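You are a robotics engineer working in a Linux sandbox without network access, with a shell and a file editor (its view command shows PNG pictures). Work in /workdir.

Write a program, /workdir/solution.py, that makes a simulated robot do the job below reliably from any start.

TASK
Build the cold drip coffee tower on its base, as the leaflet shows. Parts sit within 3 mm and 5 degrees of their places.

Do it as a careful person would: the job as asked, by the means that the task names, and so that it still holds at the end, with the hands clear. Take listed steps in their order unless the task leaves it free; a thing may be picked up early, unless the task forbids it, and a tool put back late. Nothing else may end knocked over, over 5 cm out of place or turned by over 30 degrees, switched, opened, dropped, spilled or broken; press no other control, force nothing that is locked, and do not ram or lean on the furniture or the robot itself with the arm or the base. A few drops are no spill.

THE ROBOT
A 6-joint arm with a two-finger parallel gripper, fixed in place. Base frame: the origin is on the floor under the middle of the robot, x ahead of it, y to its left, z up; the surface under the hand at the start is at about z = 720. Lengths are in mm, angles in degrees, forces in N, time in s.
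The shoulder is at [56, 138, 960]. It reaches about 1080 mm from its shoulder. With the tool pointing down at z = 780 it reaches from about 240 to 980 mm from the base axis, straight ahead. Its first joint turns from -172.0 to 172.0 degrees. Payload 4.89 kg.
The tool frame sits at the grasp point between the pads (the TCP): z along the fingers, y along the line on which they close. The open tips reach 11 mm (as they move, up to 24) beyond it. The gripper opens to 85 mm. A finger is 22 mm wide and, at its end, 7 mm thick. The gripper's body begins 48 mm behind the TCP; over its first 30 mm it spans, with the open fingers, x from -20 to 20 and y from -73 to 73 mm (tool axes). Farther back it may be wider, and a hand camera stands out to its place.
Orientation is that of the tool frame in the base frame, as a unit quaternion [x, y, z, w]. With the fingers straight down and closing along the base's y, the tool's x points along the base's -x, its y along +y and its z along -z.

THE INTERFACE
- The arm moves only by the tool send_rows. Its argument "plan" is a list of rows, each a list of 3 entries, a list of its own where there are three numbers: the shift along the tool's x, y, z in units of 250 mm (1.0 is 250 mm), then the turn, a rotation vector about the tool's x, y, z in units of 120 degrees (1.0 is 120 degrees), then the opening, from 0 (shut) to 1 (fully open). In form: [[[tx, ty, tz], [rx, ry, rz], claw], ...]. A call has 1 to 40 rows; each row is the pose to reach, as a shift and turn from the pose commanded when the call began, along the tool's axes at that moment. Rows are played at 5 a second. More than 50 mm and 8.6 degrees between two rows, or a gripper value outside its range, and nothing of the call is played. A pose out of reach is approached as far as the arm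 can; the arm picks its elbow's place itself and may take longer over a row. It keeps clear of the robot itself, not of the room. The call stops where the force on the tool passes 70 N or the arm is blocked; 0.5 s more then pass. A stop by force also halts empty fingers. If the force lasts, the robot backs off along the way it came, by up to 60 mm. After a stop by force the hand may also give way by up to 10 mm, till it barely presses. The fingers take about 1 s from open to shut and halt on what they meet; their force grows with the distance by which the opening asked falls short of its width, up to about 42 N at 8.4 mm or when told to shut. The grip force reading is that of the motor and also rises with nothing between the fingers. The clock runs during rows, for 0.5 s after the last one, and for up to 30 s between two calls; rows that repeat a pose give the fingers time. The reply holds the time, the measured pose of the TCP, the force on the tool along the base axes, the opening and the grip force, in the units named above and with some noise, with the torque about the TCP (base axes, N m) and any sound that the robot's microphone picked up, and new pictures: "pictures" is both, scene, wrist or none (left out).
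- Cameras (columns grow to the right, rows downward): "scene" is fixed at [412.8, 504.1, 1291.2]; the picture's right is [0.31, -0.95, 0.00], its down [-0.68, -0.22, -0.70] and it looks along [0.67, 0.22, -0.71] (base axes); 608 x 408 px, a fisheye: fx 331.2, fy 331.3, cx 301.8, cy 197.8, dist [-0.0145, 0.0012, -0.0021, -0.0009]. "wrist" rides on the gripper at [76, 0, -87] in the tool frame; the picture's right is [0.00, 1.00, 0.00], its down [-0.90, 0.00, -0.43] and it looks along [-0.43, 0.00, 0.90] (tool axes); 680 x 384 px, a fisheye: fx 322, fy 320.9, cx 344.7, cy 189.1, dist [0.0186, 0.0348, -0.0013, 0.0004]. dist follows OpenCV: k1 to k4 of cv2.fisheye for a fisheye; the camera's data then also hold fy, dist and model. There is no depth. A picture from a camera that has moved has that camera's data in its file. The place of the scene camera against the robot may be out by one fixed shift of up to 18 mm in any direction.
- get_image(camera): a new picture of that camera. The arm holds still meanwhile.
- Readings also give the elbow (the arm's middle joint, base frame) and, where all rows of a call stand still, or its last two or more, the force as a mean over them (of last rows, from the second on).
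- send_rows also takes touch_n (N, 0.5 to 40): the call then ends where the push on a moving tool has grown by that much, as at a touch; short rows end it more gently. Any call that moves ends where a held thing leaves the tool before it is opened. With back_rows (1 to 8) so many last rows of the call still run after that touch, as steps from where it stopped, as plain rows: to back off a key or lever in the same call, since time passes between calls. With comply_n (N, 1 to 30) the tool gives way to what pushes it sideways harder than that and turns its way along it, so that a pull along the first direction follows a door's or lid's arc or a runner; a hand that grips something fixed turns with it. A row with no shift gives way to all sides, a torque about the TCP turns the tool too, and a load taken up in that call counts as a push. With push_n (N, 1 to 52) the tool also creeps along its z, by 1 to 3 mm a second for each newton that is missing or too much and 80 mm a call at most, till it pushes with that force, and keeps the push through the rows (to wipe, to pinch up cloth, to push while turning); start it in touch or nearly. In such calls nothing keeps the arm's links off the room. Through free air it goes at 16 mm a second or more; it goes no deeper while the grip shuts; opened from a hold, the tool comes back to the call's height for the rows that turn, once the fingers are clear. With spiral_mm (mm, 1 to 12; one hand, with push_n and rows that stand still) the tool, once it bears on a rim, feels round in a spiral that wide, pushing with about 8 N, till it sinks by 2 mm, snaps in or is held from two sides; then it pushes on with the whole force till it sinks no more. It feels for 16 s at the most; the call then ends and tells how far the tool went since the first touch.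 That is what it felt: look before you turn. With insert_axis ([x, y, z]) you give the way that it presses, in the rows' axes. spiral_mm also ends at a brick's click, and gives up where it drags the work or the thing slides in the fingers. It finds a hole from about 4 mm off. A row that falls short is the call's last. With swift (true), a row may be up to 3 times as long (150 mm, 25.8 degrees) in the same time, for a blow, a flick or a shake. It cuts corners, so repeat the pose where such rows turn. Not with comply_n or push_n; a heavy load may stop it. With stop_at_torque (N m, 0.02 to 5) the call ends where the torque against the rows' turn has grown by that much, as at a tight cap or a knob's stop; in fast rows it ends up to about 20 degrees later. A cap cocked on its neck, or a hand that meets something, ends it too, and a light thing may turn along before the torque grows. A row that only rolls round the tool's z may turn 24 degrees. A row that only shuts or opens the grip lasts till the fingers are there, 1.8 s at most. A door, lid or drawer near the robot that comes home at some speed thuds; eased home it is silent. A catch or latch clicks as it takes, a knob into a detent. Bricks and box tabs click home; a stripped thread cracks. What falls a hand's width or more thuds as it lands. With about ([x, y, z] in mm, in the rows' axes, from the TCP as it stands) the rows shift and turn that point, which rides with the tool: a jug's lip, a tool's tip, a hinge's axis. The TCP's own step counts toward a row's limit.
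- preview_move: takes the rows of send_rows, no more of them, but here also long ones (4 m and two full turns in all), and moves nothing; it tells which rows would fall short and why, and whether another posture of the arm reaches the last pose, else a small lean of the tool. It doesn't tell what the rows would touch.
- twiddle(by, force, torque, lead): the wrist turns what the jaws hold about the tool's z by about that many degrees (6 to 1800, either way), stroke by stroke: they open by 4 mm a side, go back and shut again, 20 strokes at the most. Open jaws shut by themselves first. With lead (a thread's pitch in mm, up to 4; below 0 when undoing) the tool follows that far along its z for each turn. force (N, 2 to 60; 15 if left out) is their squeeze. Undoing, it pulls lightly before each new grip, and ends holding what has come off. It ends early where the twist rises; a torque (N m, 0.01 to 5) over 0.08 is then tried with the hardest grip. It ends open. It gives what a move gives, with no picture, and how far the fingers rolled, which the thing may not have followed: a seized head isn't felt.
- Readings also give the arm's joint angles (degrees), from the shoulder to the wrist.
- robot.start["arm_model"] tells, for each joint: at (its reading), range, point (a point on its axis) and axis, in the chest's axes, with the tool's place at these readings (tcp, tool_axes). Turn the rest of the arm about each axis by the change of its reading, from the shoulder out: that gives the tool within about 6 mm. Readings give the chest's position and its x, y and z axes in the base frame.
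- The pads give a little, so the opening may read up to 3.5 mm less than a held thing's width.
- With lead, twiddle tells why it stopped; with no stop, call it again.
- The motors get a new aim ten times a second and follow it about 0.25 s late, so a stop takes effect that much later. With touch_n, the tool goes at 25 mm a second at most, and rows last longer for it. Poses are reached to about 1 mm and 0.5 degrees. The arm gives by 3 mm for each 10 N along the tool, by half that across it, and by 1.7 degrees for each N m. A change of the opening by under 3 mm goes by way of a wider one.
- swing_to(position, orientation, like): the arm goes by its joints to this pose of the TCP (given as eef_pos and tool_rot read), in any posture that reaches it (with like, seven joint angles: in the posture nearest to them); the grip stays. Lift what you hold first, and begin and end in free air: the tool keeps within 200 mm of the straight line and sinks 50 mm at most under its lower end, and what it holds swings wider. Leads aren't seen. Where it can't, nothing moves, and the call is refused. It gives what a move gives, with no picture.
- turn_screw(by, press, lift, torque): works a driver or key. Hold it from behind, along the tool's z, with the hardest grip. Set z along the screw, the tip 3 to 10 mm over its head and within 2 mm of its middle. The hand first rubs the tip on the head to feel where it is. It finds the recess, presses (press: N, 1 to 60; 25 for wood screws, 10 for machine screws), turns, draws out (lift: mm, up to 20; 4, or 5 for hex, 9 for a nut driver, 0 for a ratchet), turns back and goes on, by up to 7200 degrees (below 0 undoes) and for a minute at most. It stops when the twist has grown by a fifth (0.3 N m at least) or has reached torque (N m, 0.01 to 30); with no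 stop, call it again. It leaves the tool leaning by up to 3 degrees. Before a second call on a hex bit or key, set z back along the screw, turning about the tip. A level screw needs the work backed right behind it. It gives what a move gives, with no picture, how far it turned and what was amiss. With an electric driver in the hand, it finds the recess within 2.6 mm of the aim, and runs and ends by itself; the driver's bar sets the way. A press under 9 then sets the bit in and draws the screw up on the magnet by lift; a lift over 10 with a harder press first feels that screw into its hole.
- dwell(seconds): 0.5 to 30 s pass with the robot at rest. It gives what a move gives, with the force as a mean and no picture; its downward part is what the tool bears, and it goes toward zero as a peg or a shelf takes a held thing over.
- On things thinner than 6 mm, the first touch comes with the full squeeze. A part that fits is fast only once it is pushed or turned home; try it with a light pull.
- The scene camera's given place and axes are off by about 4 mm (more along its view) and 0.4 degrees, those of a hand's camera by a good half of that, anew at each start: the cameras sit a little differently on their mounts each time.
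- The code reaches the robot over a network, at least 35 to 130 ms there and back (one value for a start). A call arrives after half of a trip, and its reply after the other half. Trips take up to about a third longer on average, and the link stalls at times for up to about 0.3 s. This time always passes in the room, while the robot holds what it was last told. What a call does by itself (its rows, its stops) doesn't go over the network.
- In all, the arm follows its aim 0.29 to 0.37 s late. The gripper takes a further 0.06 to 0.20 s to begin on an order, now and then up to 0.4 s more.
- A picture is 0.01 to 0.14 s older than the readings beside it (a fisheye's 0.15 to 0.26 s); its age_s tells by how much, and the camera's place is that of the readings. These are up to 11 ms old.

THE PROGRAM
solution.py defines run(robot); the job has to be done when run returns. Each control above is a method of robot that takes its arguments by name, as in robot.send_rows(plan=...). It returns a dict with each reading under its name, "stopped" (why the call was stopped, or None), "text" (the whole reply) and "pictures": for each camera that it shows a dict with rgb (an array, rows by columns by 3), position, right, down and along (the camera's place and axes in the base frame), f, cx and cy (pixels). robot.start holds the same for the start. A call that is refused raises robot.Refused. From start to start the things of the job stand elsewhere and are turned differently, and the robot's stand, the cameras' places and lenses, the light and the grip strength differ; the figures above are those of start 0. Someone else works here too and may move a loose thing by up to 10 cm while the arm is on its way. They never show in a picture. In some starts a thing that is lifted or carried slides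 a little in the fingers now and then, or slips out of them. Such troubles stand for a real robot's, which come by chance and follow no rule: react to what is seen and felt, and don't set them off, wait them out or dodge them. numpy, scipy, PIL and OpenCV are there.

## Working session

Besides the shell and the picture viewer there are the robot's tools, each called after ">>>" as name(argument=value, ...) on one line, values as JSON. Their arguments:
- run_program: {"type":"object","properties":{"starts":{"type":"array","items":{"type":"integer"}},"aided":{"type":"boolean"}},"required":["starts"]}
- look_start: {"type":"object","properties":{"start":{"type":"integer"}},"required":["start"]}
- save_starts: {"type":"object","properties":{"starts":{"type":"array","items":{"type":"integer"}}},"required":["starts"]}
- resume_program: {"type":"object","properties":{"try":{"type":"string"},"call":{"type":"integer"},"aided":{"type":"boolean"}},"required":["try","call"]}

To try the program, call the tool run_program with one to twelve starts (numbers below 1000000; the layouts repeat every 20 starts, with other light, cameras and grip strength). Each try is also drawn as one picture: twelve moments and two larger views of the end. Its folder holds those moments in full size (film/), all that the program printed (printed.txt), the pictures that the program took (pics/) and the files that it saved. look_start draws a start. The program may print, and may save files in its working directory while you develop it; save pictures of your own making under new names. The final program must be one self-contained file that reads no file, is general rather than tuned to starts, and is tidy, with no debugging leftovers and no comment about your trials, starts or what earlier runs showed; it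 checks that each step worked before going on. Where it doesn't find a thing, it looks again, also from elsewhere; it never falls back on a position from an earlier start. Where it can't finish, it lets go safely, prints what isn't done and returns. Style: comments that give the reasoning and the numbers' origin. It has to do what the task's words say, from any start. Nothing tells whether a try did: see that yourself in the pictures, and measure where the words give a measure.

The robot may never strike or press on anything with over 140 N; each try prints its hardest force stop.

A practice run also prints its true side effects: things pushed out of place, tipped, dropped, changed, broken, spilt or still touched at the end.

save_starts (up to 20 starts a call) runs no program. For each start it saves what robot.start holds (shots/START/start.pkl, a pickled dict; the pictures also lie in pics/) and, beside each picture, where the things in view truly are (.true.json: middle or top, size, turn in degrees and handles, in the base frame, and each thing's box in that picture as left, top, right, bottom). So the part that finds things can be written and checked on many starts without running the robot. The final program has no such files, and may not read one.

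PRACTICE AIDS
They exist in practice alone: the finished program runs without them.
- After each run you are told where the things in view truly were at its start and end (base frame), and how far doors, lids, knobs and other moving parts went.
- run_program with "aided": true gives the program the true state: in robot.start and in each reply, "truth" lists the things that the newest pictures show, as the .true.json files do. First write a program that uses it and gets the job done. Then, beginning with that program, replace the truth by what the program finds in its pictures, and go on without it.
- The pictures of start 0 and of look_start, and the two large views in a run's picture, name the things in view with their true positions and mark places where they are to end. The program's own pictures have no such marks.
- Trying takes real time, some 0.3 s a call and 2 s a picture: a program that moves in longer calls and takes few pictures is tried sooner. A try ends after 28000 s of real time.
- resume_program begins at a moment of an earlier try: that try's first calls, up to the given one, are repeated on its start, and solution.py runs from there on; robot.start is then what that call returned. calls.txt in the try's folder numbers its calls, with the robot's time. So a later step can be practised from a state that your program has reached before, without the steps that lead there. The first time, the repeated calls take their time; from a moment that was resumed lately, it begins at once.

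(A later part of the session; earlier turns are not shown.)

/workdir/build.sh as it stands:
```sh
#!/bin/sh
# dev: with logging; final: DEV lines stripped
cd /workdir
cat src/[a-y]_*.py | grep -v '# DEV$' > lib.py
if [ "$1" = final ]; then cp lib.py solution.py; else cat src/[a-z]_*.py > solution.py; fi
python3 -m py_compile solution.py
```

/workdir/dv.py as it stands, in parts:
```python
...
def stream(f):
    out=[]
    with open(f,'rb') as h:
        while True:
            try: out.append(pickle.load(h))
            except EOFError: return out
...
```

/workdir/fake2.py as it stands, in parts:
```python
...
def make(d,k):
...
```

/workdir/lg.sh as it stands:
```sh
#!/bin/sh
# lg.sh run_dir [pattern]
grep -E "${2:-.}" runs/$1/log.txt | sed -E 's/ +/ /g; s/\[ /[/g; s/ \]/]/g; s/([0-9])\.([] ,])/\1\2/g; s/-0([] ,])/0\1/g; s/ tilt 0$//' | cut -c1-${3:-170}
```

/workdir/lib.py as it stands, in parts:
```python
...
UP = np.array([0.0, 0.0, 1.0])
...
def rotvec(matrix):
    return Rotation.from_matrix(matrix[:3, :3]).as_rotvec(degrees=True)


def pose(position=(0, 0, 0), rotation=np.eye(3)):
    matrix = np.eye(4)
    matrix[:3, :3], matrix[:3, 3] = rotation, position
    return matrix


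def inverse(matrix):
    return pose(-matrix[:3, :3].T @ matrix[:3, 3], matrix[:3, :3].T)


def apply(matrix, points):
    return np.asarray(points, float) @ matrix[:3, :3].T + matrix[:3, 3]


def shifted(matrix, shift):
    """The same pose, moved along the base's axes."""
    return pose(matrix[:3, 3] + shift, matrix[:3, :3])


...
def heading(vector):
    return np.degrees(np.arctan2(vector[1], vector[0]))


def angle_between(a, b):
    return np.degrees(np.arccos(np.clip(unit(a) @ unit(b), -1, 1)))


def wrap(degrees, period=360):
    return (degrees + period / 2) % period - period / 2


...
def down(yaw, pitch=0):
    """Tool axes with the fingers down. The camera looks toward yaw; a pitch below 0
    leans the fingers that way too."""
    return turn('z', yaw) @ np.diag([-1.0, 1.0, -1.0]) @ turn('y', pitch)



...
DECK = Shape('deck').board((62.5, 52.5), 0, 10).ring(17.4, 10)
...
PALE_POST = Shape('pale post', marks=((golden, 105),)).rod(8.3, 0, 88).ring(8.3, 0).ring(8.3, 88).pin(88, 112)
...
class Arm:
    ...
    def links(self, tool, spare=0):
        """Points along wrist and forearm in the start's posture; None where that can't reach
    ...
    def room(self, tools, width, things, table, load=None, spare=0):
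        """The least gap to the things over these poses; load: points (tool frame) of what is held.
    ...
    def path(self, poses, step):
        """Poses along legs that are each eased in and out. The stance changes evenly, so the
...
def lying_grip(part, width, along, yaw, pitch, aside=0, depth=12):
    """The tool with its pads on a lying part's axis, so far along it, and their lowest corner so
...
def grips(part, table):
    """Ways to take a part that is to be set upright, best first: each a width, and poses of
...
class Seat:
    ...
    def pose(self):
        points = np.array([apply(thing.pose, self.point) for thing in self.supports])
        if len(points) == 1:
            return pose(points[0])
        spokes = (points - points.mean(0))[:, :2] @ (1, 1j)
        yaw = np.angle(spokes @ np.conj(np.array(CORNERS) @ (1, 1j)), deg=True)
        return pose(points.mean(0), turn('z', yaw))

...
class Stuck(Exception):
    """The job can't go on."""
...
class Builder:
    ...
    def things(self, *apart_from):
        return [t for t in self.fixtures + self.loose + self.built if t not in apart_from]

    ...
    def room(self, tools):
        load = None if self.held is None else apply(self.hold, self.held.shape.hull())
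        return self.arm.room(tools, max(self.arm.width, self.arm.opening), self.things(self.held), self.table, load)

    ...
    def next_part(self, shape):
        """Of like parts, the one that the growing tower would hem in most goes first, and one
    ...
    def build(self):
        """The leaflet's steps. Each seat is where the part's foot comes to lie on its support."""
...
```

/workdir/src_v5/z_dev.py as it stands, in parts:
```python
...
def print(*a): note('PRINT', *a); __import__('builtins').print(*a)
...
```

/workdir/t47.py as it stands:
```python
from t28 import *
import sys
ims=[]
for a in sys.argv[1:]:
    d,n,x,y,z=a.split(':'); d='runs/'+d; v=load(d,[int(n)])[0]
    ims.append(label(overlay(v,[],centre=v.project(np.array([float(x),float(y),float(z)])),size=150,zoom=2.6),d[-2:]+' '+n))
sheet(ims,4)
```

>>> run_program(starts=[82,83,84,86,89,90,92,95], aided=true)

```text
start 82: the program ran to its end; ended at 1227 s after 447 calls; force stops 0; side effects: none; picture: runs/019_start82/film.png
truly, at the start (base frame, mm): tower base middle [532.0, 341.0, 737.0], turned -63.0 degrees; pale post middle [317.0, 450.0, 786.0], turned -46.0 degrees; pale post middle [390.0, 449.0, 786.0], turned -46.0 degrees; pale post middle [392.0, 523.0, 786.0], turned -46.0 degrees; pale post middle [465.0, 521.0, 786.0], turned -46.0 degrees; holed deck middle [617.0, 486.0, 737.0], turned -45.0 degrees; dark post middle [353.0, 413.0, 786.0], turned -46.0 degrees; dark post middle [354.0, 486.0, 786.0], turned -46.0 degrees; dark post middle [428.0, 485.0, 786.0], turned -46.0 degrees; dark post middle [429.0, 559.0, 786.0], turned -46.0 degrees; holed deck middle [727.0, 376.0, 737.0], turned -45.0 degrees; catch glass middle [392.0, 279.0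, 753.0], turned -171.0 degrees; cork ring middle [469.0, 182.0, 727.0], turned -128.0 degrees; coffee chamber middle [296.0, 205.0, 758.0], turned -100.0 degrees; drip spreader middle [583.0, 202.0, 740.0], turned 136.0 degrees; water reservoir middle [768.0, 224.0, 757.0], turned 51.0 degrees
truly, at the end (base frame, mm): tower base middle [532.0, 341.0, 737.0], turned -63.0 degrees; pale post middle [474.0, 368.0, 797.0], turned -105.0 degrees; pale post middle [545.0, 404.0, 797.0], turned 0.0 degrees; pale post middle [456.0, 533.0, 739.0], turned -80.0 degrees; pale post middle [590.0, 314.0, 797.0], turned -60.0 degrees; holed deck middle [617.0, 487.0, 737.0], turned -45.0 degrees; dark post middle [353.0, 413.0, 786.0], turned -46.0 degrees; dark post middle [348.0, 472.0, 786.0], turned -43.0 degrees; dark post middle [428.0, 485.0, 786.0], turned -46.0 degrees; dark post middle [342.0, 603.0, 729.0], turned 118.0 degrees; holed deck middle [727.0, 376.0, 737.0], turned -45.0 degrees; catch glass middle [533.0, 343.0, 767.0], turned -9.0 degrees; cork ring middle [533.0, 343.0, 801.0], turned -95.0 degrees; coffee chamber middle [296.0, 205.0, 758.0], turned -100.0 degrees; drip spreader middle [583.0, 202.0, 740.0], turned 136.0 degrees; water reservoir middle [768.0, 224.0, 757.0], turned 51.0 degrees
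catch glass: it slipped out of the fingers; trying again
pale post: it slipped out of the fingers; trying again
pale post: it slipped out of the fingers; trying again
pale post: the hand has no room to take it there; trying again
pale post: it slipped out of the fingers; trying again
Stopped: the dark post is nowhere to be seen. Not fitted: pale post, lower deck, coffee chamber, drip spreader, dark post, dark post, dark post, dark post, upper deck, reservoir, valve, lid.

start 83: the program ran to its end; ended at 1960 s after 920 calls; force stops 0; side effects: none; picture: runs/019_start83/film.png
truly, at the start (base frame, mm): tower base middle [645.0, 252.0, 737.0], turned -38.0 degrees; pale post middle [436.0, 331.0, 786.0], turned -45.0 degrees; pale post middle [509.0, 331.0, 786.0], turned -45.0 degrees; pale post middle [509.0, 404.0, 786.0], turned -45.0 degrees; pale post middle [583.0, 404.0, 786.0], turned -45.0 degrees; holed deck middle [723.0, 380.0, 737.0], turned -45.0 degrees; dark post middle [472.0, 294.0, 786.0], turned -45.0 degrees; dark post middle [472.0, 368.0, 786.0], turned -45.0 degrees; dark post middle [546.0, 368.0, 786.0], turned -45.0 degrees; dark post middle [546.0, 441.0, 786.0], turned -45.0 degrees; holed deck middle [833.0, 270.0, 737.0], turned -45.0 degrees; catch glass middle [711.0, -74.0, 753.0], turned -163.0 degrees; cork ring middle [791.0, 166.0, 727.0], turned 136.0 degrees; coffee chamber middle [549.0, 135.0, 758.0], turned 122.0 degrees; drip spreader middle [426.0, 409.0, 740.0], turned 133.0 degrees; water reservoir middle [687.0, 102.0, 757.0], turned 137.0 degrees
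truly, at the end (base frame, mm): tower base middle [645.0, 252.0, 737.0], turned -38.0 degrees; pale post middle [580.0, 251.0, 797.0], turned -30.0 degrees; pale post middle [630.0, 314.0, 797.0], turned -30.0 degrees; holed deck middle [645.0, 252.0, 834.0], turned 142.0 degrees; dark post middle [630.0, 315.0, 895.0], turned -19.0 degrees; dark post middle [709.0, 252.0, 896.0], turned -60.0 degrees; dark post middle [580.0, 251.0, 896.0], turned -60.0 degrees; holed deck middle [644.0, 252.0, 944.0], turned 142.0 degrees; coffee chamber middle [645.0, 252.0, 863.0], turned 138.0 degrees; water reservoir middle [644.0, 252.0, 974.0], turned 162.0 degrees; drip valve middle [644.0, 252.0, 967.0], turned -178.0 degrees; walnut lid middle [645.0, 253.0, 1020.0], turned -153.0 degrees; shelf rest middle [778.0, 325.0, 726.0], turned -45.0 degrees; peg board middle [529.0, 387.0, 736.0], turned -45.0 degrees; tower leaflet middle [896.0, 438.0, 853.0], turned -45.0 degrees
catch glass: it slipped out of the fingers; trying again
cork ring: it slipped out of the fingers; trying again
pale post: it slipped out of the fingers; trying again
pale post: it slipped out of the fingers; trying again
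coffee chamber: it slipped out of the fingers; trying again
drip spreader: it slipped out of the fingers; trying again
dark post: it slipped out of the fingers; trying again
deck: it slipped out of the fingers; trying again
reservoir: it slipped out of the fingers; trying again
valve: it slipped out of the fingers; trying again
lid: it slipped out of the fingers; trying again
The tower is built.

start 84: the program ran to its end; ended at 1554 s after 525 calls; force stops 0; side effects: none; picture: runs/019_start84/film.png
truly, at the start (base frame, mm): tower base middle [558.0, 256.0, 737.0], turned -36.0 degrees; pale post middle [283.0, 430.0, 786.0], turned -42.0 degrees; pale post middle [356.0, 434.0, 786.0], turned -42.0 degrees; pale post middle [352.0, 508.0, 786.0], turned -42.0 degrees; pale post middle [425.0, 512.0, 786.0], turned -42.0 degrees; holed deck middle [571.0, 458.0, 737.0], turned -46.0 degrees; dark post middle [321.0, 395.0, 786.0], turned -42.0 degrees; dark post middle [317.0, 469.0, 786.0], turned -42.0 degrees; dark post middle [391.0, 473.0, 786.0], turned -42.0 degrees; dark post middle [387.0, 546.0, 786.0], turned -42.0 degrees; holed deck middle [679.0, 346.0, 737.0], turned -46.0 degrees; catch glass middle [421.0, 315.0, 753.0], turned -74.0 degrees; cork ring middle [663.0, 173.0, 727.0], turned -47.0 degrees; coffee chamber middle [587.0, 92.0, 758.0], turned -169.0 degrees; drip spreader middle [449.0, 420.0, 740.0], turned -42.0 degrees; water reservoir middle [772.0, 206.0, 757.0], turned 82.0 degrees
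truly, at the end (base frame, mm): tower base middle [558.0, 256.0, 737.0], turned -36.0 degrees; pale post middle [494.0, 253.0, 797.0], turned -30.0 degrees; pale post middle [542.0, 318.0, 797.0], turned -33.0 degrees; pale post middle [337.0, 444.0, 739.0], turned 1.0 degrees; pale post middle [622.0, 258.0, 797.0], turned -30.0 degrees; holed deck middle [571.0, 458.0, 737.0], turned -46.0 degrees; dark post middle [169.0, 381.0, 776.0], turned -15.0 degrees; dark post middle [166.0, 275.0, 776.0], turned 60.0 degrees; dark post middle [270.0, 167.0, 776.0], turned 165.0 degrees; dark post middle [373.0, 58.0, 776.0], turned -105.0 degrees; holed deck middle [679.0, 346.0, 737.0], turned -46.0 degrees; catch glass middle [559.0, 255.0, 767.0], turned 86.0 degrees; cork ring middle [559.0, 255.0, 801.0], turned 3.0 degrees; coffee chamber middle [587.0, 92.0, 758.0], turned -169.0 degrees; drip spreader middle [479.0, 55.0, 740.0], turned -87.0 degrees; water reservoir middle [772.0, 206.0, 757.0], turned 82.0 degrees
catch glass: it slipped out of the fingers; trying again
cork ring: it slipped out of the fingers; trying again
pale post: it slipped out of the fingers; trying again
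pale post: it slipped out of the fingers; trying again
pale post: the hand has no room to take it there; trying again
pale post: the hand has no room to take it there; trying again
pale post: the hand has no room to take it there; trying again
pale post: the hand has no room to take it there; trying again
pale post: the hand has no room to take it there; trying again
pale post: the hand has no room to take it there; trying again
pale post: nothing that is in its way can be moved; trying again
pale post: the hand has no room to take it there; trying again
pale post: nothing that is in its way can be moved; trying again
pale post: the hand has no room to take it there; trying again
pale post: nothing that is in its way can be moved; trying again
pale post: the hand has no room to take it there; trying again
pale post: nothing that is in its way can be moved; trying again
pale post: the hand has no room to take it there; trying again
pale post: nothing that is in its way can be moved; trying again
Stopped: the pale post could not be fitted. Not fitted: pale post, lower deck, coffee chamber, drip spreader, dark post, dark post, dark post, dark post, upper deck, reservoir, valve, lid.

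start 86: the program ran to its end; ended at 1826 s after 853 calls; force stops 0; side effects: none; picture: runs/019_start86/film.png
truly, at the start (base frame, mm): tower base middle [442.0, 223.0, 737.0], turned 44.0 degrees; pale post middle [318.0, 508.0, 786.0], turned -59.0 degrees; pale post middle [390.0, 490.0, 786.0], turned -59.0 degrees; pale post middle [408.0, 561.0, 786.0], turned -59.0 degrees; pale post middle [479.0, 543.0, 786.0], turned -59.0 degrees; holed deck middle [652.0, 522.0, 737.0], turned -45.0 degrees; dark post middle [345.0, 463.0, 786.0], turned -59.0 degrees; dark post middle [363.0, 534.0, 786.0], turned -59.0 degrees; dark post middle [434.0, 516.0, 786.0], turned -59.0 degrees; dark post middle [453.0, 587.0, 786.0], turned -59.0 degrees; holed deck middle [762.0, 412.0, 737.0], turned -45.0 degrees; catch glass middle [701.0, 291.0, 753.0], turned 93.0 degrees; cork ring middle [626.0, 191.0, 727.0], turned -17.0 degrees; coffee chamber middle [570.0, 113.0, 758.0], turned 49.0 degrees; drip spreader middle [581.0, 722.0, 740.0], turned 145.0 degrees; water reservoir middle [598.0, 351.0, 757.0], turned 0.0 degrees
truly, at the end (base frame, mm): tower base middle [442.0, 223.0, 737.0], turned 44.0 degrees; pale post middle [506.0, 228.0, 797.0], turned 90.0 degrees; pale post middle [451.0, 286.0, 797.0], turned -135.0 degrees; pale post middle [378.0, 217.0, 797.0], turned -121.0 degrees; holed deck middle [442.0, 223.0, 834.0], turned 44.0 degrees; dark post middle [451.0, 286.0, 895.0], turned -55.0 degrees; dark post middle [434.0, 158.0, 895.0], turned -105.0 degrees; dark post middle [378.0, 218.0, 895.0], turned -90.0 degrees; dark post middle [507.0, 228.0, 895.0], turned -64.0 degrees; holed deck middle [443.0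, 223.0, 944.0], turned -137.0 degrees; catch glass middle [443.0, 224.0, 767.0], turned 97.0 degrees; coffee chamber middle [442.0, 224.0, 863.0], turned 66.0 degrees; drip spreader middle [442.0, 223.0, 894.0], turned 116.0 degrees; water reservoir middle [444.0, 223.0, 974.0], turned 2.0 degrees; drip valve middle [443.0, 223.0, 966.0], turned 79.0 degrees; walnut lid middle [444.0, 223.0, 1019.0], turned 31.0 degrees
catch glass: it slipped out of the fingers; trying again
pale post: it slipped out of the fingers; trying again
deck: it slipped out of the fingers; trying again
coffee chamber: it slipped out of the fingers; trying again
dark post: it slipped out of the fingers; trying again
dark post: it slipped out of the fingers; trying again
reservoir: it slipped out of the fingers; trying again
valve: it slipped out of the fingers; trying again
The tower is built.

start 89: the program ran to its end; ended at 2229 s after 1071 calls; force stops 0; side effects: none; picture: runs/019_start89/film.png
truly, at the start (base frame, mm): tower base middle [577.0, 294.0, 737.0], turned 43.0 degrees; pale post middle [339.0, 460.0, 786.0], turned -42.0 degrees; pale post middle [412.0, 464.0, 786.0], turned -42.0 degrees; pale post middle [408.0, 537.0, 786.0], turned -42.0 degrees; pale post middle [482.0, 541.0, 786.0], turned -42.0 degrees; holed deck middle [617.0, 486.0, 737.0], turned -45.0 degrees; dark post middle [377.0, 425.0, 786.0], turned -42.0 degrees; dark post middle [373.0, 499.0, 786.0], turned -42.0 degrees; dark post middle [447.0, 502.0, 786.0], turned -42.0 degrees; dark post middle [443.0, 576.0, 786.0], turned -42.0 degrees; holed deck middle [727.0, 376.0, 737.0], turned -45.0 degrees; catch glass middle [595.0, 47.0, 753.0], turned -17.0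 degrees; cork ring middle [710.0, 113.0, 727.0], turned -25.0 degrees; coffee chamber middle [411.0, 212.0, 758.0], turned 87.0 degrees; drip spreader middle [423.0, 362.0, 740.0], turned 170.0 degrees; water reservoir middle [683.0, 218.0, 757.0], turned 53.0 degrees
truly, at the end (base frame, mm): tower base middle [577.0, 294.0, 737.0], turned 43.0 degrees; pale post middle [640.0, 299.0, 797.0], turned -30.0 degrees; pale post middle [513.0, 290.0, 797.0], turned -30.0 degrees; pale post middle [568.0, 231.0, 797.0], turned -30.0 degrees; pale post middle [586.0, 358.0, 797.0], turned -31.0 degrees; holed deck middle [577.0, 294.0, 834.0], turned -137.0 degrees; dark post middle [640.0, 299.0, 895.0], turned -108.0 degrees; dark post middle [568.0, 231.0, 895.0], turned -80.0 degrees; dark post middle [586.0, 358.0, 895.0], turned -98.0 degrees; dark post middle [512.0, 290.0, 895.0], turned -75.0 degrees; holed deck middle [577.0, 294.0, 944.0], turned 43.0 degrees; catch glass middle [578.0, 295.0, 767.0], turned -86.0 degrees; cork ring middle [577.0, 295.0, 801.0], turned 16.0 degrees; coffee chamber middle [578.0, 294.0, 863.0], turned 131.0 degrees; drip spreader middle [578.0, 292.0, 894.0], turned -176.0 degrees; water reservoir middle [577.0, 293.0, 974.0], turned -20.0 degrees
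catch glass: it slipped out of the fingers; trying again
cork ring: it slipped out of the fingers; trying again
coffee chamber: it slipped out of the fingers; trying again
drip spreader: it slipped out of the fingers; trying again
dark post: it slipped out of the fingers; trying again
dark post: it slipped out of the fingers; trying again
dark post: it slipped out of the fingers; trying again
dark post: it slipped out of the fingers; trying again
reservoir: it slipped out of the fingers; trying again
valve: it slipped out of the fingers; trying again
lid: it slipped out of the fingers; trying again
The tower is built.

start 90: the program ran to its end; ended at 2600 s after 1149 calls; force stops 0; side effects: none; picture: runs/019_start90/film.png
truly, at the start (base frame, mm): tower base middle [464.0, 304.0, 737.0], turned -45.0 degrees; pale post middle [247.0, 475.0, 786.0], turned -45.0 degrees; pale post middle [320.0, 475.0, 786.0], turned -45.0 degrees; pale post middle [320.0, 548.0, 786.0], turned -45.0 degrees; pale post middle [394.0, 548.0, 786.0], turned -45.0 degrees; holed deck middle [590.0, 422.0, 737.0], turned -45.0 degrees; dark post middle [283.0, 438.0, 786.0], turned -45.0 degrees; dark post middle [283.0, 511.0, 786.0], turned -45.0 degrees; dark post middle [357.0, 511.0, 786.0], turned -45.0 degrees; dark post middle [357.0, 585.0, 786.0], turned -45.0 degrees; holed deck middle [700.0, 312.0, 737.0], turned -45.0 degrees; catch glass middle [600.0, 251.0, 753.0], turned 95.0 degrees; cork ring middle [584.0, 41.0, 727.0], turned 36.0 degrees; coffee chamber middle [282.0, 294.0, 758.0], turned 23.0 degrees; drip spreader middle [395.0, 457.0, 740.0], turned -147.0 degrees; water reservoir middle [448.0, 103.0, 757.0], turned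 123.0 degrees
truly, at the end (base frame, mm): tower base middle [464.0, 304.0, 737.0], turned -45.0 degrees; pale post middle [471.0, 240.0, 797.0], turned -119.0 degrees; pale post middle [457.0, 368.0, 797.0], turned -105.0 degrees; pale post middle [400.0, 310.0, 797.0], turned -123.0 degrees; holed deck middle [465.0, 303.0, 834.0], turned -45.0 degrees; dark post middle [457.0, 368.0, 895.0], turned -61.0 degrees; dark post middle [471.0, 240.0, 895.0], turned -64.0 degrees; dark post middle [400.0, 311.0, 895.0], turned -1.0 degrees; dark post middle [527.0, 297.0, 895.0], turned -75.0 degrees; holed deck middle [464.0, 304.0, 944.0], turned -45.0 degrees; catch glass middle [465.0, 304.0, 767.0], turned 114.0 degrees; coffee chamber middle [465.0, 303.0, 863.0], turned 4.0 degrees; drip spreader middle [466.0, 302.0, 894.0], turned 133.0 degrees; water reservoir middle [463.0, 303.0, 974.0], turned 162.0 degrees; drip valve middle [463.0, 303.0, 966.0], turned -35.0 degrees; walnut lid middle [464.0, 304.0, 1019.0], turned -120.0 degrees
catch glass: it slipped out of the fingers; trying again
pale post: it slipped out of the fingers; trying again
coffee chamber: it slipped out of the fingers; trying again
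drip spreader: it slipped out of the fingers; trying again
dark post: it slipped out of the fingers; trying again
dark post: it slipped out of the fingers; trying again
dark post: it slipped out of the fingers; trying again
dark post: it slipped out of the fingers; trying again
reservoir: it slipped out of the fingers; trying again
valve: it slipped out of the fingers; trying again
valve: it slipped out of the fingers; trying again
valve: it is not where it was; trying again
valve: it slipped out of the fingers; trying again
lid: it slipped out of the fingers; trying again
The tower is built.

start 92: the program ran to its end; ended at 2116 s after 1045 calls; force stops 0; side effects: none; picture: runs/019_start92/film.png
truly, at the start (base frame, mm): tower base middle [518.0, 76.0, 737.0], turned 47.0 degrees; pale post middle [442.0, 387.0, 786.0], turned -57.0 degrees; pale post middle [514.0, 372.0, 786.0], turned -57.0 degrees; pale post middle [529.0, 444.0, 786.0], turned -57.0 degrees; pale post middle [601.0, 430.0, 786.0], turned -57.0 degrees; holed deck middle [723.0, 380.0, 737.0], turned -45.0 degrees; dark post middle [471.0, 344.0, 786.0], turned -57.0 degrees; dark post middle [485.0, 416.0, 786.0], turned -57.0 degrees; dark post middle [557.0, 401.0, 786.0], turned -57.0 degrees; dark post middle [572.0, 473.0, 786.0], turned -57.0 degrees; holed deck middle [833.0, 270.0, 737.0], turned -45.0 degrees; catch glass middle [742.0, 111.0, 753.0], turned 1.0 degrees; cork ring middle [722.0, -65.0, 727.0], turned -29.0 degrees; coffee chamber middle [396.0, 228.0, 758.0], turned 112.0 degrees; drip spreader middle [561.0, 245.0, 740.0], turned -60.0 degrees; water reservoir middle [678.0, 204.0, 757.0], turned -58.0 degrees
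truly, at the end (base frame, mm): tower base middle [518.0, 76.0, 737.0], turned 47.0 degrees; pale post middle [454.0, 67.0, 797.0], turned -60.0 degrees; pale post middle [523.0, 141.0, 797.0], turned -45.0 degrees; pale post middle [581.0, 85.0, 797.0], turned -45.0 degrees; holed deck middle [517.0, 77.0, 944.0], turned 47.0 degrees; dark post middle [523.0, 141.0, 895.0], turned -76.0 degrees; dark post middle [455.0, 67.0, 895.0], turned -106.0 degrees; dark post middle [581.0, 85.0, 895.0], turned 77.0 degrees; holed deck middle [519.0, 76.0, 834.0], turned -133.0 degrees; catch glass middle [519.0, 77.0, 767.0], turned -19.0 degrees; coffee chamber middle [519.0, 76.0, 863.0], turned 113.0 degrees; water reservoir middle [516.0, 78.0, 974.0], turned -69.0 degrees; drip valve middle [516.0, 77.0, 966.0], turned -145.0 degrees; walnut lid middle [517.0, 77.0, 1019.0], turned 176.0 degrees
catch glass: it slipped out of the fingers; trying again
pale post: it slipped out of the fingers; trying again
pale post: it slipped out of the fingers; trying again
coffee chamber: it slipped out of the fingers; trying again
drip spreader: it slipped out of the fingers; trying again
dark post: it slipped out of the fingers; trying again
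dark post: it slipped out of the fingers; trying again
deck: it slipped out of the fingers; trying again
reservoir: it slipped out of the fingers; trying again
valve: it slipped out of the fingers; trying again
lid: it slipped out of the fingers; trying again
The tower is built.

start 95: the program ran to its end; ended at 2093 s after 935 calls; force stops 0; side effects: none; picture: runs/019_start95/film.png
truly, at the start (base frame, mm): tower base middle [764.0, 273.0, 737.0], turned 147.0 degrees; pale post middle [514.0, 453.0, 786.0], turned -47.0 degrees; pale post middle [587.0, 451.0, 786.0], turned -47.0 degrees; pale post middle [590.0, 524.0, 786.0], turned -47.0 degrees; pale post middle [663.0, 522.0, 786.0], turned -47.0 degrees; holed deck middle [793.0, 451.0, 737.0], turned -45.0 degrees; dark post middle [549.0, 415.0, 786.0], turned -47.0 degrees; dark post middle [552.0, 489.0, 786.0], turned -47.0 degrees; dark post middle [625.0, 486.0, 786.0], turned -47.0 degrees; dark post middle [628.0, 560.0, 786.0], turned -47.0 degrees; holed deck middle [904.0, 341.0, 737.0], turned -45.0 degrees; catch glass middle [566.0, 254.0, 753.0], turned -154.0 degrees; cork ring middle [803.0, 46.0, 727.0], turned -173.0 degrees; coffee chamber middle [462.0, 314.0, 758.0], turned -69.0 degrees; drip spreader middle [658.0, 396.0, 740.0], turned -89.0 degrees; water reservoir middle [673.0, 112.0, 757.0], turned -147.0 degrees
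truly, at the end (base frame, mm): tower base middle [764.0, 273.0, 737.0], turned 147.0 degrees; pale post middle [700.0, 266.0, 797.0], turned -40.0 degrees; pale post middle [828.0, 279.0, 797.0], turned -30.0 degrees; pale post middle [744.0, 334.0, 797.0], turned -33.0 degrees; pale post middle [784.0, 212.0, 797.0], turned -172.0 degrees; holed deck middle [765.0, 273.0, 834.0], turned 147.0 degrees; dark post middle [784.0, 212.0, 896.0], turned -96.0 degrees; dark post middle [699.0, 266.0, 896.0], turned -60.0 degrees; dark post middle [828.0, 279.0, 896.0], turned -86.0 degrees; dark post middle [744.0, 334.0, 896.0], turned -85.0 degrees; holed deck middle [912.0, 345.0, 737.0], turned -41.0 degrees; catch glass middle [765.0, 272.0, 767.0], turned -49.0 degrees; coffee chamber middle [765.0, 272.0, 863.0], turned -145.0 degrees; drip spreader middle [763.0, 272.0, 894.0], turned -105.0 degrees; water reservoir middle [673.0, 112.0, 757.0], turned -147.0 degrees; drip valve middle [640.0, 638.0, 731.0], turned -144.0 degrees
catch glass: it slipped out of the fingers; trying again
pale post: it slipped out of the fingers; trying again
pale post: it slipped out of the fingers; trying again
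deck: it slipped out of the fingers; trying again
coffee chamber: it slipped out of the fingers; trying again
drip spreader: it slipped out of the fingers; trying again
dark post: it slipped out of the fingers; trying again
dark post: it slipped out of the fingers; trying again
dark post: it slipped out of the fingers; trying again
deck: the hand has no room to take it there; trying again
deck: nothing that is in its way can be moved; trying again
deck: the hand has no room to take it there; trying again
deck: nothing that is in its way can be moved; trying again
deck: the hand has no room to take it there; trying again
deck: nothing that is in its way can be moved; trying again
deck: the hand has no room to take it there; trying again
deck: nothing that is in its way can be moved; trying again
deck: the hand has no room to take it there; trying again
deck: nothing that is in its way can be moved; trying again
deck: the hand has no room to take it there; trying again
deck: nothing that is in its way can be moved; trying again
deck: the hand has no room to take it there; trying again
deck: nothing that is in its way can be moved; trying again
deck: the hand has no room to take it there; trying again
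deck: nothing that is in its way can be moved; trying again
deck: the hand has no room to take it there; trying again
Stopped: the deck could not be fitted. Not fitted: upper deck, reservoir, valve, lid.
```

```bash
cd /workdir; ./build.sh; cat > t49.py <<'E'
from fake2 import *
# whole build with a fake arm, on each layout
lib.print=lambda *a:b.out.append('SET '+a[0][:50])
for lay in eval(sys.argv[1]):
    d=[x for x in sorted(glob.glob('runs/01[3-9]_*')) if int(x.split('start')[1])%20==lay and os.path.exists(x+'/state00.pkl')][-1]
    b=make(d,0); b.take_stock=lambda:None; b.inspect=lambda *a:None; t0=time.time()
    def seek(t):
        for k in (15,16):
            for dd in [x for x in sorted(glob.glob('runs/01[3-9]_*')) if int(x.split('start')[1])%20==lay and os.path.exists(x+'/state16.pkl')]:
                f=[x for x in stream(dd+'/fits.pkl') if x[1]=='valve' and x[3]=='spot']; t.pose=f[0][2]; return
        raise Stuck('no valve')
    b.seek=seek
    try: b.build(); res='ok'
    except Stuck as e: res='FAIL '+str(e)
    print(lay,d[-7:],res,'t%.0f'%(time.time()-t0),[(i,o) for i,o in enumerate(b.out) if not(o.startswith('p0 ') and int(o.split('gap')[1])>=8)][:9],flush=True)
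E
(timeout 550 python3 t49.py "range(0,10)" | cut -c1-230) & (timeout 550 python3 t49.py "range(10,20)" | cut -c1-230); wait
```

```text
0 start80 ok t15 [(15, 'p45 gap31')]
1 start81 ok t20 [(15, 'p-20 gap7'), (16, 'p45 gap31')]
2 start82 ok t17 [(6, 'p0 gap6'), (7, 'p-8 gap36'), (13, 'p0 gap6'), (15, 'p0 gap7'), (16, 'p45 gap31')]
3 start83 ok t16 [(6, 'p0 gap5'), (13, 'p0 gap6'), (16, 'p45 gap25')]
4 start84 ok t15 [(13, 'p-16 gap9'), (15, 'p45 gap31')]
5 start85 ok t16 [(13, 'p-8 gap6'), (15, 'p-35 gap9')]
6 start86 ok t15 [(15, 'p45 gap10')]
7 start87 ok t16 [(13, 'p-16 gap7'), (16, 'p62 gap18')]
8 start88 ok t15 [(7, 'p-8 gap34'), (13, 'p0 gap7'), (15, 'p0 gap7'), (16, 'p45 gap26')]Traceback (most recent call last):
  File "/workdir/t49.py", line 13, in <module>
    try: b.build(); res='ok'
         ~~~~~~~^^
  File "/workdir/lib.py", line 1681, in build
    self.fit(VALVE, Seat([reservoir], (0, 0, 17 - 25)))  # its collar on the reservoir's floor
    ~~~~~~~~^^^^^^^^^^^^^^^^^^^^^^^^^^^^^^^^^^^^^^^^^^^
  File "/workdir/lib.py", line 1639, in fit
    part, trouble, arrived = self.next_part(shape), None, False
                             ~~~~~~~~~~~~~~^^^^^^^
  File "/workdir/lib.py", line 1634, in next_part
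    self.seek(self.loose[-1])
    ~~~~~~~~~^^^^^^^^^^^^^^^^
  File "/workdir/t49.py", line 10, in seek
    f=[x for x in stream(dd+'/fits.pkl') if x[1]=='valve' and x[3]=='spot']; t.pose=f[0][2]; return
                                                                                    ~^^^
IndexError: list index out of range
Traceback (most recent call last):
  File "/workdir/t49.py", line 13, in <module>
    try: b.build(); res='ok'
         ~~~~~~~^^
  File "/workdir/lib.py", line 1681, in build
    self.fit(VALVE, Seat([reservoir], (0, 0, 17 - 25)))  # its collar on the reservoir's floor
    ~~~~~~~~^^^^^^^^^^^^^^^^^^^^^^^^^^^^^^^^^^^^^^^^^^^
  File "/workdir/lib.py", line 1639, in fit
    part, trouble, arrived = self.next_part(shape), None, False
                             ~~~~~~~~~~~~~~^^^^^^^
  File "/workdir/lib.py", line 1634, in next_part
    self.seek(self.loose[-1])
    ~~~~~~~~~^^^^^^^^^^^^^^^^
  File "/workdir/t49.py", line 10, in seek
    f=[x for x in stream(dd+'/fits.pkl') if x[1]=='valve' and x[3]=='spot']; t.pose=f[0][2]; return
                                                                                    ~^^^
IndexError: list index out of range
```

```bash
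cd /workdir; ./lg.sh 019_start82 'INJ|SETBACK|spot|guesses|FAILED|take |put|STEP|RELOC' 210 | awk '/STEP 5/{f=1} f' | cut -d' ' -f2- | head -40; ./lg.sh 019_start95 'spot deck|take deck|fit deck' 150 | tail -12
```

```text
v82] STEP 5 pale post t 784.50
v82] PRINT pale post: the hand has no room to take it there; trying again
v82] SETBACK pale post the hand has no room to take it there
v82] take dark post [428.9 559.1 730] yaw,pitch [44 0] open 33 room 34.97
v84] put 81.64 [45 0]
v84] INJECT dark post [408.2 533 966.3] 30.80
v84] SETBACK pale post it slipped out of the fingers
v86] RELOCATE rack 0.75 [-0.1 0.1 0 0 0 0]
v89] guesses None [(0.47, [347.0, 470.0, 787.0]), (0.4, [342.0, 458.0, 786.0]), (0.39, [425.0, 490.0, 787.0])] TRUE [348.0, 472.0, 786.0] tilt 18 yaw -43.0 [342.0, 603.0, 729.0] tilt 90 yaw 118.0
v92] spot dark post 0.35 [375.8 488.9 732.6] tilt 25.05 ERR [9.9 1 -2.2] tilt 18
v95] spot dark post 0.36 [407.5 525.4 739.3] tilt 22.90 ERR [-10.6 20.8 5.4]
v102] guesses 0 [(0.22, [366.0, 508.0, 786.0]), (0.16, [207.0, 518.0, 786.0]), (0.15, [367.0, 402.0, 740.0])] TRUE [348.0, 472.0, 786.0] tilt 18 yaw -43.0 [342.0, 603.0, 729.0] tilt 90 yaw 118.0
v105] spot dark post 0.21 [331.2 473 732.7] tilt 10.28 ERR [-10.7 -7.1 2.3] tilt 18
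v112] guesses -12 [(0.17, [675.0, -221.0, 730.0]), (0.15, [171.0, 557.0, 786.0]), (0.14, [449.0, 767.0, 776.0])] TRUE [348.0, 472.0, 786.0] tilt 18 yaw -43.0 [342.0, 603.0, 729.0] tilt 90 yaw 118.0
v119] guesses 12 [(0.17, [717.0, -70.0, 786.0]), (0.16, [591.0, -162.0, 761.0]), (0.14, [715.0, -73.0, 776.0])] TRUE [348.0, 472.0, 786.0] tilt 18 yaw -43.0 [342.0, 603.0, 729.0] tilt 90 yaw 118.0
v119] FAILED the dark post is nowhere to be seen TRUE [456.0, 533.0, 739.0] tilt 90 yaw -80.0
[408 v100] spot deck 0.85 [793.4 451.2 732] tilt 0.00 ERR [0.4 0.2 0]
[410 v101] fit deck 1 0.87 moved [0.1 -0.1 0] [0 0 0] ERR [0.5 0.1 0]
[410 v101] fit deck 2 0.88 moved [0 0 0] [0 0 0] ERR [0.5 0.1 0]
[489 v119] fit deck 1 0.75 moved [-0.2 0.2 0] [0 0 0] ERR [-0.4 0.2 0]
[773 v190] spot deck 0.87 [911.9 344.9 732] tilt 0.00 ERR [-0.1 -0.1 0]
[796 v196] spot deck 0.86 [911.9 344.9 732] tilt 0.00 ERR [-0.1 -0.1 0]
[818 v202] spot deck 0.87 [911.8 344.8 732] tilt 0.00 ERR [-0.2 -0.2 0]
[840 v208] spot deck 0.86 [912 344.9 732] tilt 0.00 ERR [0 -0.1 0]
[864 v214] spot deck 0.86 [911.8 345 732] tilt 0.00 ERR [-0.2 0 0]
[886 v220] spot deck 0.86 [911.9 344.7 732] tilt 0.00 ERR [-0.1 -0.3 0]
[911 v226] spot deck 0.86 [911.9 345 732] tilt 0.00 ERR [-0.1 0 0]
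[933 v232] spot deck 0.86 [911.9 344.9 732] tilt 0.00 ERR [-0.1 -0.1 0]
```

```bash
cd /workdir; sed -i "s/t.pose=f\[0\]\[2\]; return/\n                if f: t.pose=f[0][2]; return/" t49.py; cat > t50.py <<'E'
from fake2 import *
d='runs/019_start95'; b=make(d,13); part=b.next_part(DECK); print(part.pose[:3,3], b.rails.pose[:3,3], b.fixtures[3].pose[:3,3])
part.pose=[x for x in stream(d+'/fits.pkl') if x[1]=='deck' and x[3]=='spot'][-1][2]
for w,tools in grips(part,b.table):
    for tool in tools:
        way=[shifted(tool,h*UP) for h in np.arange(0,114,9)]
        ok=[b.arm.links(t,6) is not None for t in way]; ok0=[b.arm.links(t,0) is not None for t in way]
        if not any(ok0): continue
        gaps={t.shape.name:b.arm.room([x for x,o in zip(way,ok0) if o],w+8,[t],b.table) for t in b.things(part)}
        k=min(gaps,key=gaps.get); yaw=heading(tool[:3,1])-90
        print(round(wrap(yaw)),round(rotvec(down(yaw).T@tool[:3,:3])[1]),tool[:3,3].round(),sum(ok),sum(ok0),k,round(gaps[k],1))
E
python3 t50.py; (timeout 500 python3 t49.py "range(9,15)" | cut -c1-230) & (timeout 500 python3 t49.py "range(15,20)" | cut -c1-230); wait
```

```text
[911.87 344.91 732.  ] [848.24 395.92 720.  ] [897.7  442.63 720.  ]
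139 0 [890. 320. 751.] 13 13 deck -7.1
-41 0 [890. 320. 751.] 13 13 deck -7.1
139 -8 [892. 319. 752.] 6 11 deck 2.6
-41 -8 [889. 321. 752.] 13 13 dark post -11.8
139 8 [889. 321. 752.] 13 13 dark post -11.8
-41 8 [892. 319. 752.] 6 11 deck 2.6
-41 -16 [888. 322. 753.] 13 13 dark post -30.0
139 16 [888. 322. 753.] 13 13 dark post -30.0
-41 -26 [929. 374. 753.] 13 13 drip spreader -1.3
-41 -26 [886. 324. 753.] 13 13 dark post -19.7
139 26 [886. 324. 753.] 13 13 dark post -19.7
139 26 [929. 374. 753.] 13 13 drip spreader -1.3
-41 -38 [927. 375. 753.] 13 13 coffee chamber -27.9
-41 -38 [884. 325. 753.] 13 13 coffee chamber -37.9
139 38 [884. 325. 753.] 13 13 coffee chamber -37.9
139 38 [927. 375. 753.] 13 13 coffee chamber -27.9
15 start95 FAIL no valve t16 [(6, 'p-26 gap6'), (13, 'p-26 gap6')]
16 start76 ok t20 [(13, 'p-8 gap8'), (14, 'p-16 gap38'), (16, 'p45 gap31')]
17 start77 ok t19 [(13, 'p-8 gap3'), (16, 'p45 gap23')]
18 start78 ok t20 [(16, 'p45 gap31')]
19 start79 ok t19 [(13, 'p0 gap6'), (15, 'p45 gap9')]
9 start89 ok t18 [(13, 'p0 gap5'), (15, 'p35 gap5')]
10 start90 ok t19 [(15, 'p0 gap1'), (16, 'p45 gap31')]
11 start91 ok t17 [(16, 'p45 gap31')]
12 start92 ok t24 [(15, 'p45 gap16')]
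13 start93 ok t19 [(12, 'p-8 gap22'), (15, 'p20 gap37'), (16, 'p45 gap24')]
14 start94 ok t16 [(13, 'p-16 gap10'), (15, 'p35 gap12')]
```

```bash
cd /workdir; ./lg.sh 019_start84 'spot pale|take ' 150 | tail -12 | cut -d' ' -f2-; cat > t51.py <<'E'
from fake2 import *
d='runs/019_start84'; b=make(d,5); part=b.next_part(PALE_POST); print(part.pose[:3,3],angle_between(part.pose[:3,2],UP))
loc=inverse(b.rack.pose)@part.pose; print(apply(loc,np.outer((0,88,112),UP)).round(1))
for things,nm in ((b.things(part),'all'),([b.rack],'rack')):
  for along in range(8,86,4):
    print(nm,along,[[round(max(-99,max(b.arm.room([shifted(lying_grip(part,17,along,f,p),h*UP) for h in (0,9,18,50,105)],25,things,b.table) for f in (0,180))),1) for p in (0,-20,20,-35,35)]])
E
python3 t51.py; python3 t47.py 019_start84:$(./lg.sh 019_start84 'spot pale' | tail -1 | sed -E 's/.* v([0-9]+)\].*/\1/'):337:444:739 019_start82:87:342:603:729 019_start82:88:342:603:729 019_start82:89:342:603:729 019_start82:90:348:472:786 019_start82:91:348:472:786 019_start82:92:348:472:786 019_start82:86:348:472:786
```

```text
v104] PRINT pale post: the hand has no room to take it there; trying again
v104] SETBACK pale post the hand has no room to take it there
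v110] spot pale post 0.56 [336 499.8 734.6] tilt 87.40 ERR [-0.2 -0.1 -1.8] tilt 90
v110] PRINT pale post: the hand has no room to take it there; trying again
v110] SETBACK pale post the hand has no room to take it there
v116] spot pale post 0.53 [335.4 499.9 740.1] tilt 91.23 ERR [-0.4 0 -0.1] tilt 90
v116] PRINT pale post: the hand has no room to take it there; trying again
v116] SETBACK pale post the hand has no room to take it there
v122] spot pale post 0.51 [335.7 499.8 737.3] tilt 89.37 ERR [-0.4 -0.2 -1.1] tilt 90
v122] PRINT pale post: the hand has no room to take it there; trying again
v122] SETBACK pale post the hand has no room to take it there
v128] spot pale post 0.50 [335.7 499.6 738.2] tilt 90.42 ERR [-0.4 -0.3 -1.2] tilt 90
[334.22 499.69 733.1 ] 85.7086617730281
[[ -34.8  -19.2   13.1]
 [  23.8  -84.6   19.7]
 [  39.8 -102.4   21.5]]
all 8 [[np.float64(-13.7), np.float64(-4.2), np.float64(-4.2), np.float64(-18.4), np.float64(-18.4)]]
all 12 [[np.float64(-15.9), np.float64(-3.1), np.float64(-3.1), np.float64(-15.6), np.float64(-15.6)]]
all 16 [[np.float64(-17.7), np.float64(-4.9), np.float64(-4.9), np.float64(-12.4), np.float64(-12.4)]]
all 20 [[np.float64(-19.1), np.float64(-6.0), np.float64(-6.0), np.float64(-8.9), np.float64(-8.9)]]
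all 24 [[np.float64(-22.2), np.float64(-3.2), np.float64(-3.2), np.float64(-6.3), np.float64(-6.3)]]
all 28 [[np.float64(-25.0), np.float64(-6.1), np.float64(-6.1), np.float64(-4.3), np.float64(-4.3)]]
all 32 [[np.float64(-25.7), np.float64(-4.9), np.float64(-4.9), np.float64(-5.9), np.float64(-5.9)]]
all 36 [[np.float64(-23.4), np.float64(-6.5), np.float64(-6.5), np.float64(-5.2), np.float64(-5.2)]]
all 40 [[np.float64(-20.1), np.float64(-8.5), np.float64(-8.5), np.float64(-3.9), np.float64(-3.9)]]
all 44 [[np.float64(-16.8), np.float64(-12.4), np.float64(-12.4), np.float64(-6.2), np.float64(-6.2)]]
all 48 [[np.float64(-14.9), np.float64(-16.2), np.float64(-16.2), np.float64(-7.8), np.float64(-7.8)]]
all 52 [[np.float64(-12.5), np.float64(-19.9), np.float64(-19.9), np.float64(-8.3), np.float64(-8.3)]]
all 56 [[np.float64(-10.0), np.float64(-23.3), np.float64(-23.3), np.float64(-7.8), np.float64(-7.8)]]
all 60 [[np.float64(-7.1), np.float64(-24.5), np.float64(-24.5), np.float64(-11.3), np.float64(-11.3)]]
all 64 [[np.float64(-4.1), np.float64(-23.9), np.float64(-23.9), np.float64(-15.2), np.float64(-15.2)]]
all 68 [[np.float64(-2.8), np.float64(-22.3), np.float64(-22.3), np.float64(-16.3), np.float64(-16.3)]]
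all 72 [[np.float64(-5.7), np.float64(-21.2), np.float64(-21.2), np.float64(-13.0), np.float64(-13.0)]]
all 76 [[np.float64(-8.3), np.float64(-21.2), np.float64(-21.2), np.float64(-9.4), np.float64(-9.4)]]
all 80 [[np.float64(-10.8), np.float64(-19.8), np.float64(-19.8), np.float64(-5.7), np.float64(-5.7)]]
all 84 [[np.float64(-12.9), np.float64(-17.1), np.float64(-17.1), np.float64(-4.1), np.float64(-4.1)]]
rack 8 [[np.float64(-3.4), np.float64(-3.4), np.float64(-3.4), np.float64(-3.4), np.float64(-3.4)]]
rack 12 [[np.float64(-3.1), np.float64(-3.1), np.float64(-3.1), np.float64(-3.1), np.float64(-3.1)]]
rack 16 [[np.float64(-2.8), np.float64(-2.8), np.float64(-2.8), np.float64(-2.8), np.float64(-2.8)]]
rack 20 [[np.float64(-2.5), np.float64(-2.5), np.float64(-2.5), np.float64(-2.5), np.float64(-2.5)]]
rack 24 [[np.float64(-2.2), np.float64(-2.2), np.float64(-2.2), np.float64(-2.2), np.float64(-2.2)]]
rack 28 [[np.float64(-1.9), np.float64(-1.9), np.float64(-1.9), np.float64(-1.9), np.float64(-1.9)]]
rack 32 [[np.float64(-1.6), np.float64(-1.6), np.float64(-1.6), np.float64(-1.6), np.float64(-1.6)]]
rack 36 [[np.float64(-1.3), np.float64(-1.3), np.float64(-1.3), np.float64(-1.3), np.float64(-1.3)]]
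rack 40 [[np.float64(-1.0), np.float64(-1.0), np.float64(-1.0), np.float64(-1.0), np.float64(-1.0)]]
rack 44 [[np.float64(-0.7), np.float64(-0.7), np.float64(-0.7), np.float64(-0.7), np.float64(-0.7)]]
rack 48 [[np.float64(-0.4), np.float64(-0.4), np.float64(-0.4), np.float64(-0.4), np.float64(-0.4)]]
rack 52 [[np.float64(-0.4), np.float64(-0.3), np.float64(-0.3), np.float64(-0.1), np.float64(-0.1)]]
rack 56 [[np.float64(-1.0), np.float64(-0.7), np.float64(-0.7), np.float64(0.2), np.float64(0.2)]]
rack 60 [[np.float64(0.5), np.float64(0.5), np.float64(0.5), np.float64(0.3), np.float64(0.3)]]
rack 64 [[np.float64(-0.3), np.float64(0.8), np.float64(0.8), np.float64(0.8), np.float64(0.8)]]
rack 68 [[np.float64(-0.6), np.float64(0.4), np.float64(0.4), np.float64(1.1), np.float64(1.1)]]
rack 72 [[np.float64(1.4), np.float64(1.1), np.float64(1.1), np.float64(0.1), np.float64(0.1)]]
rack 76 [[np.float64(-0.8), np.float64(-0.4), np.float64(-0.4), np.float64(0.5), np.float64(0.5)]]
rack 80 [[np.float64(-0.0), np.float64(0.2), np.float64(0.2), np.float64(0.6), np.float64(0.6)]]
rack 84 [[np.float64(2.3), np.float64(2.3), np.float64(2.3), np.float64(2.0), np.float64(2.0)]]
```

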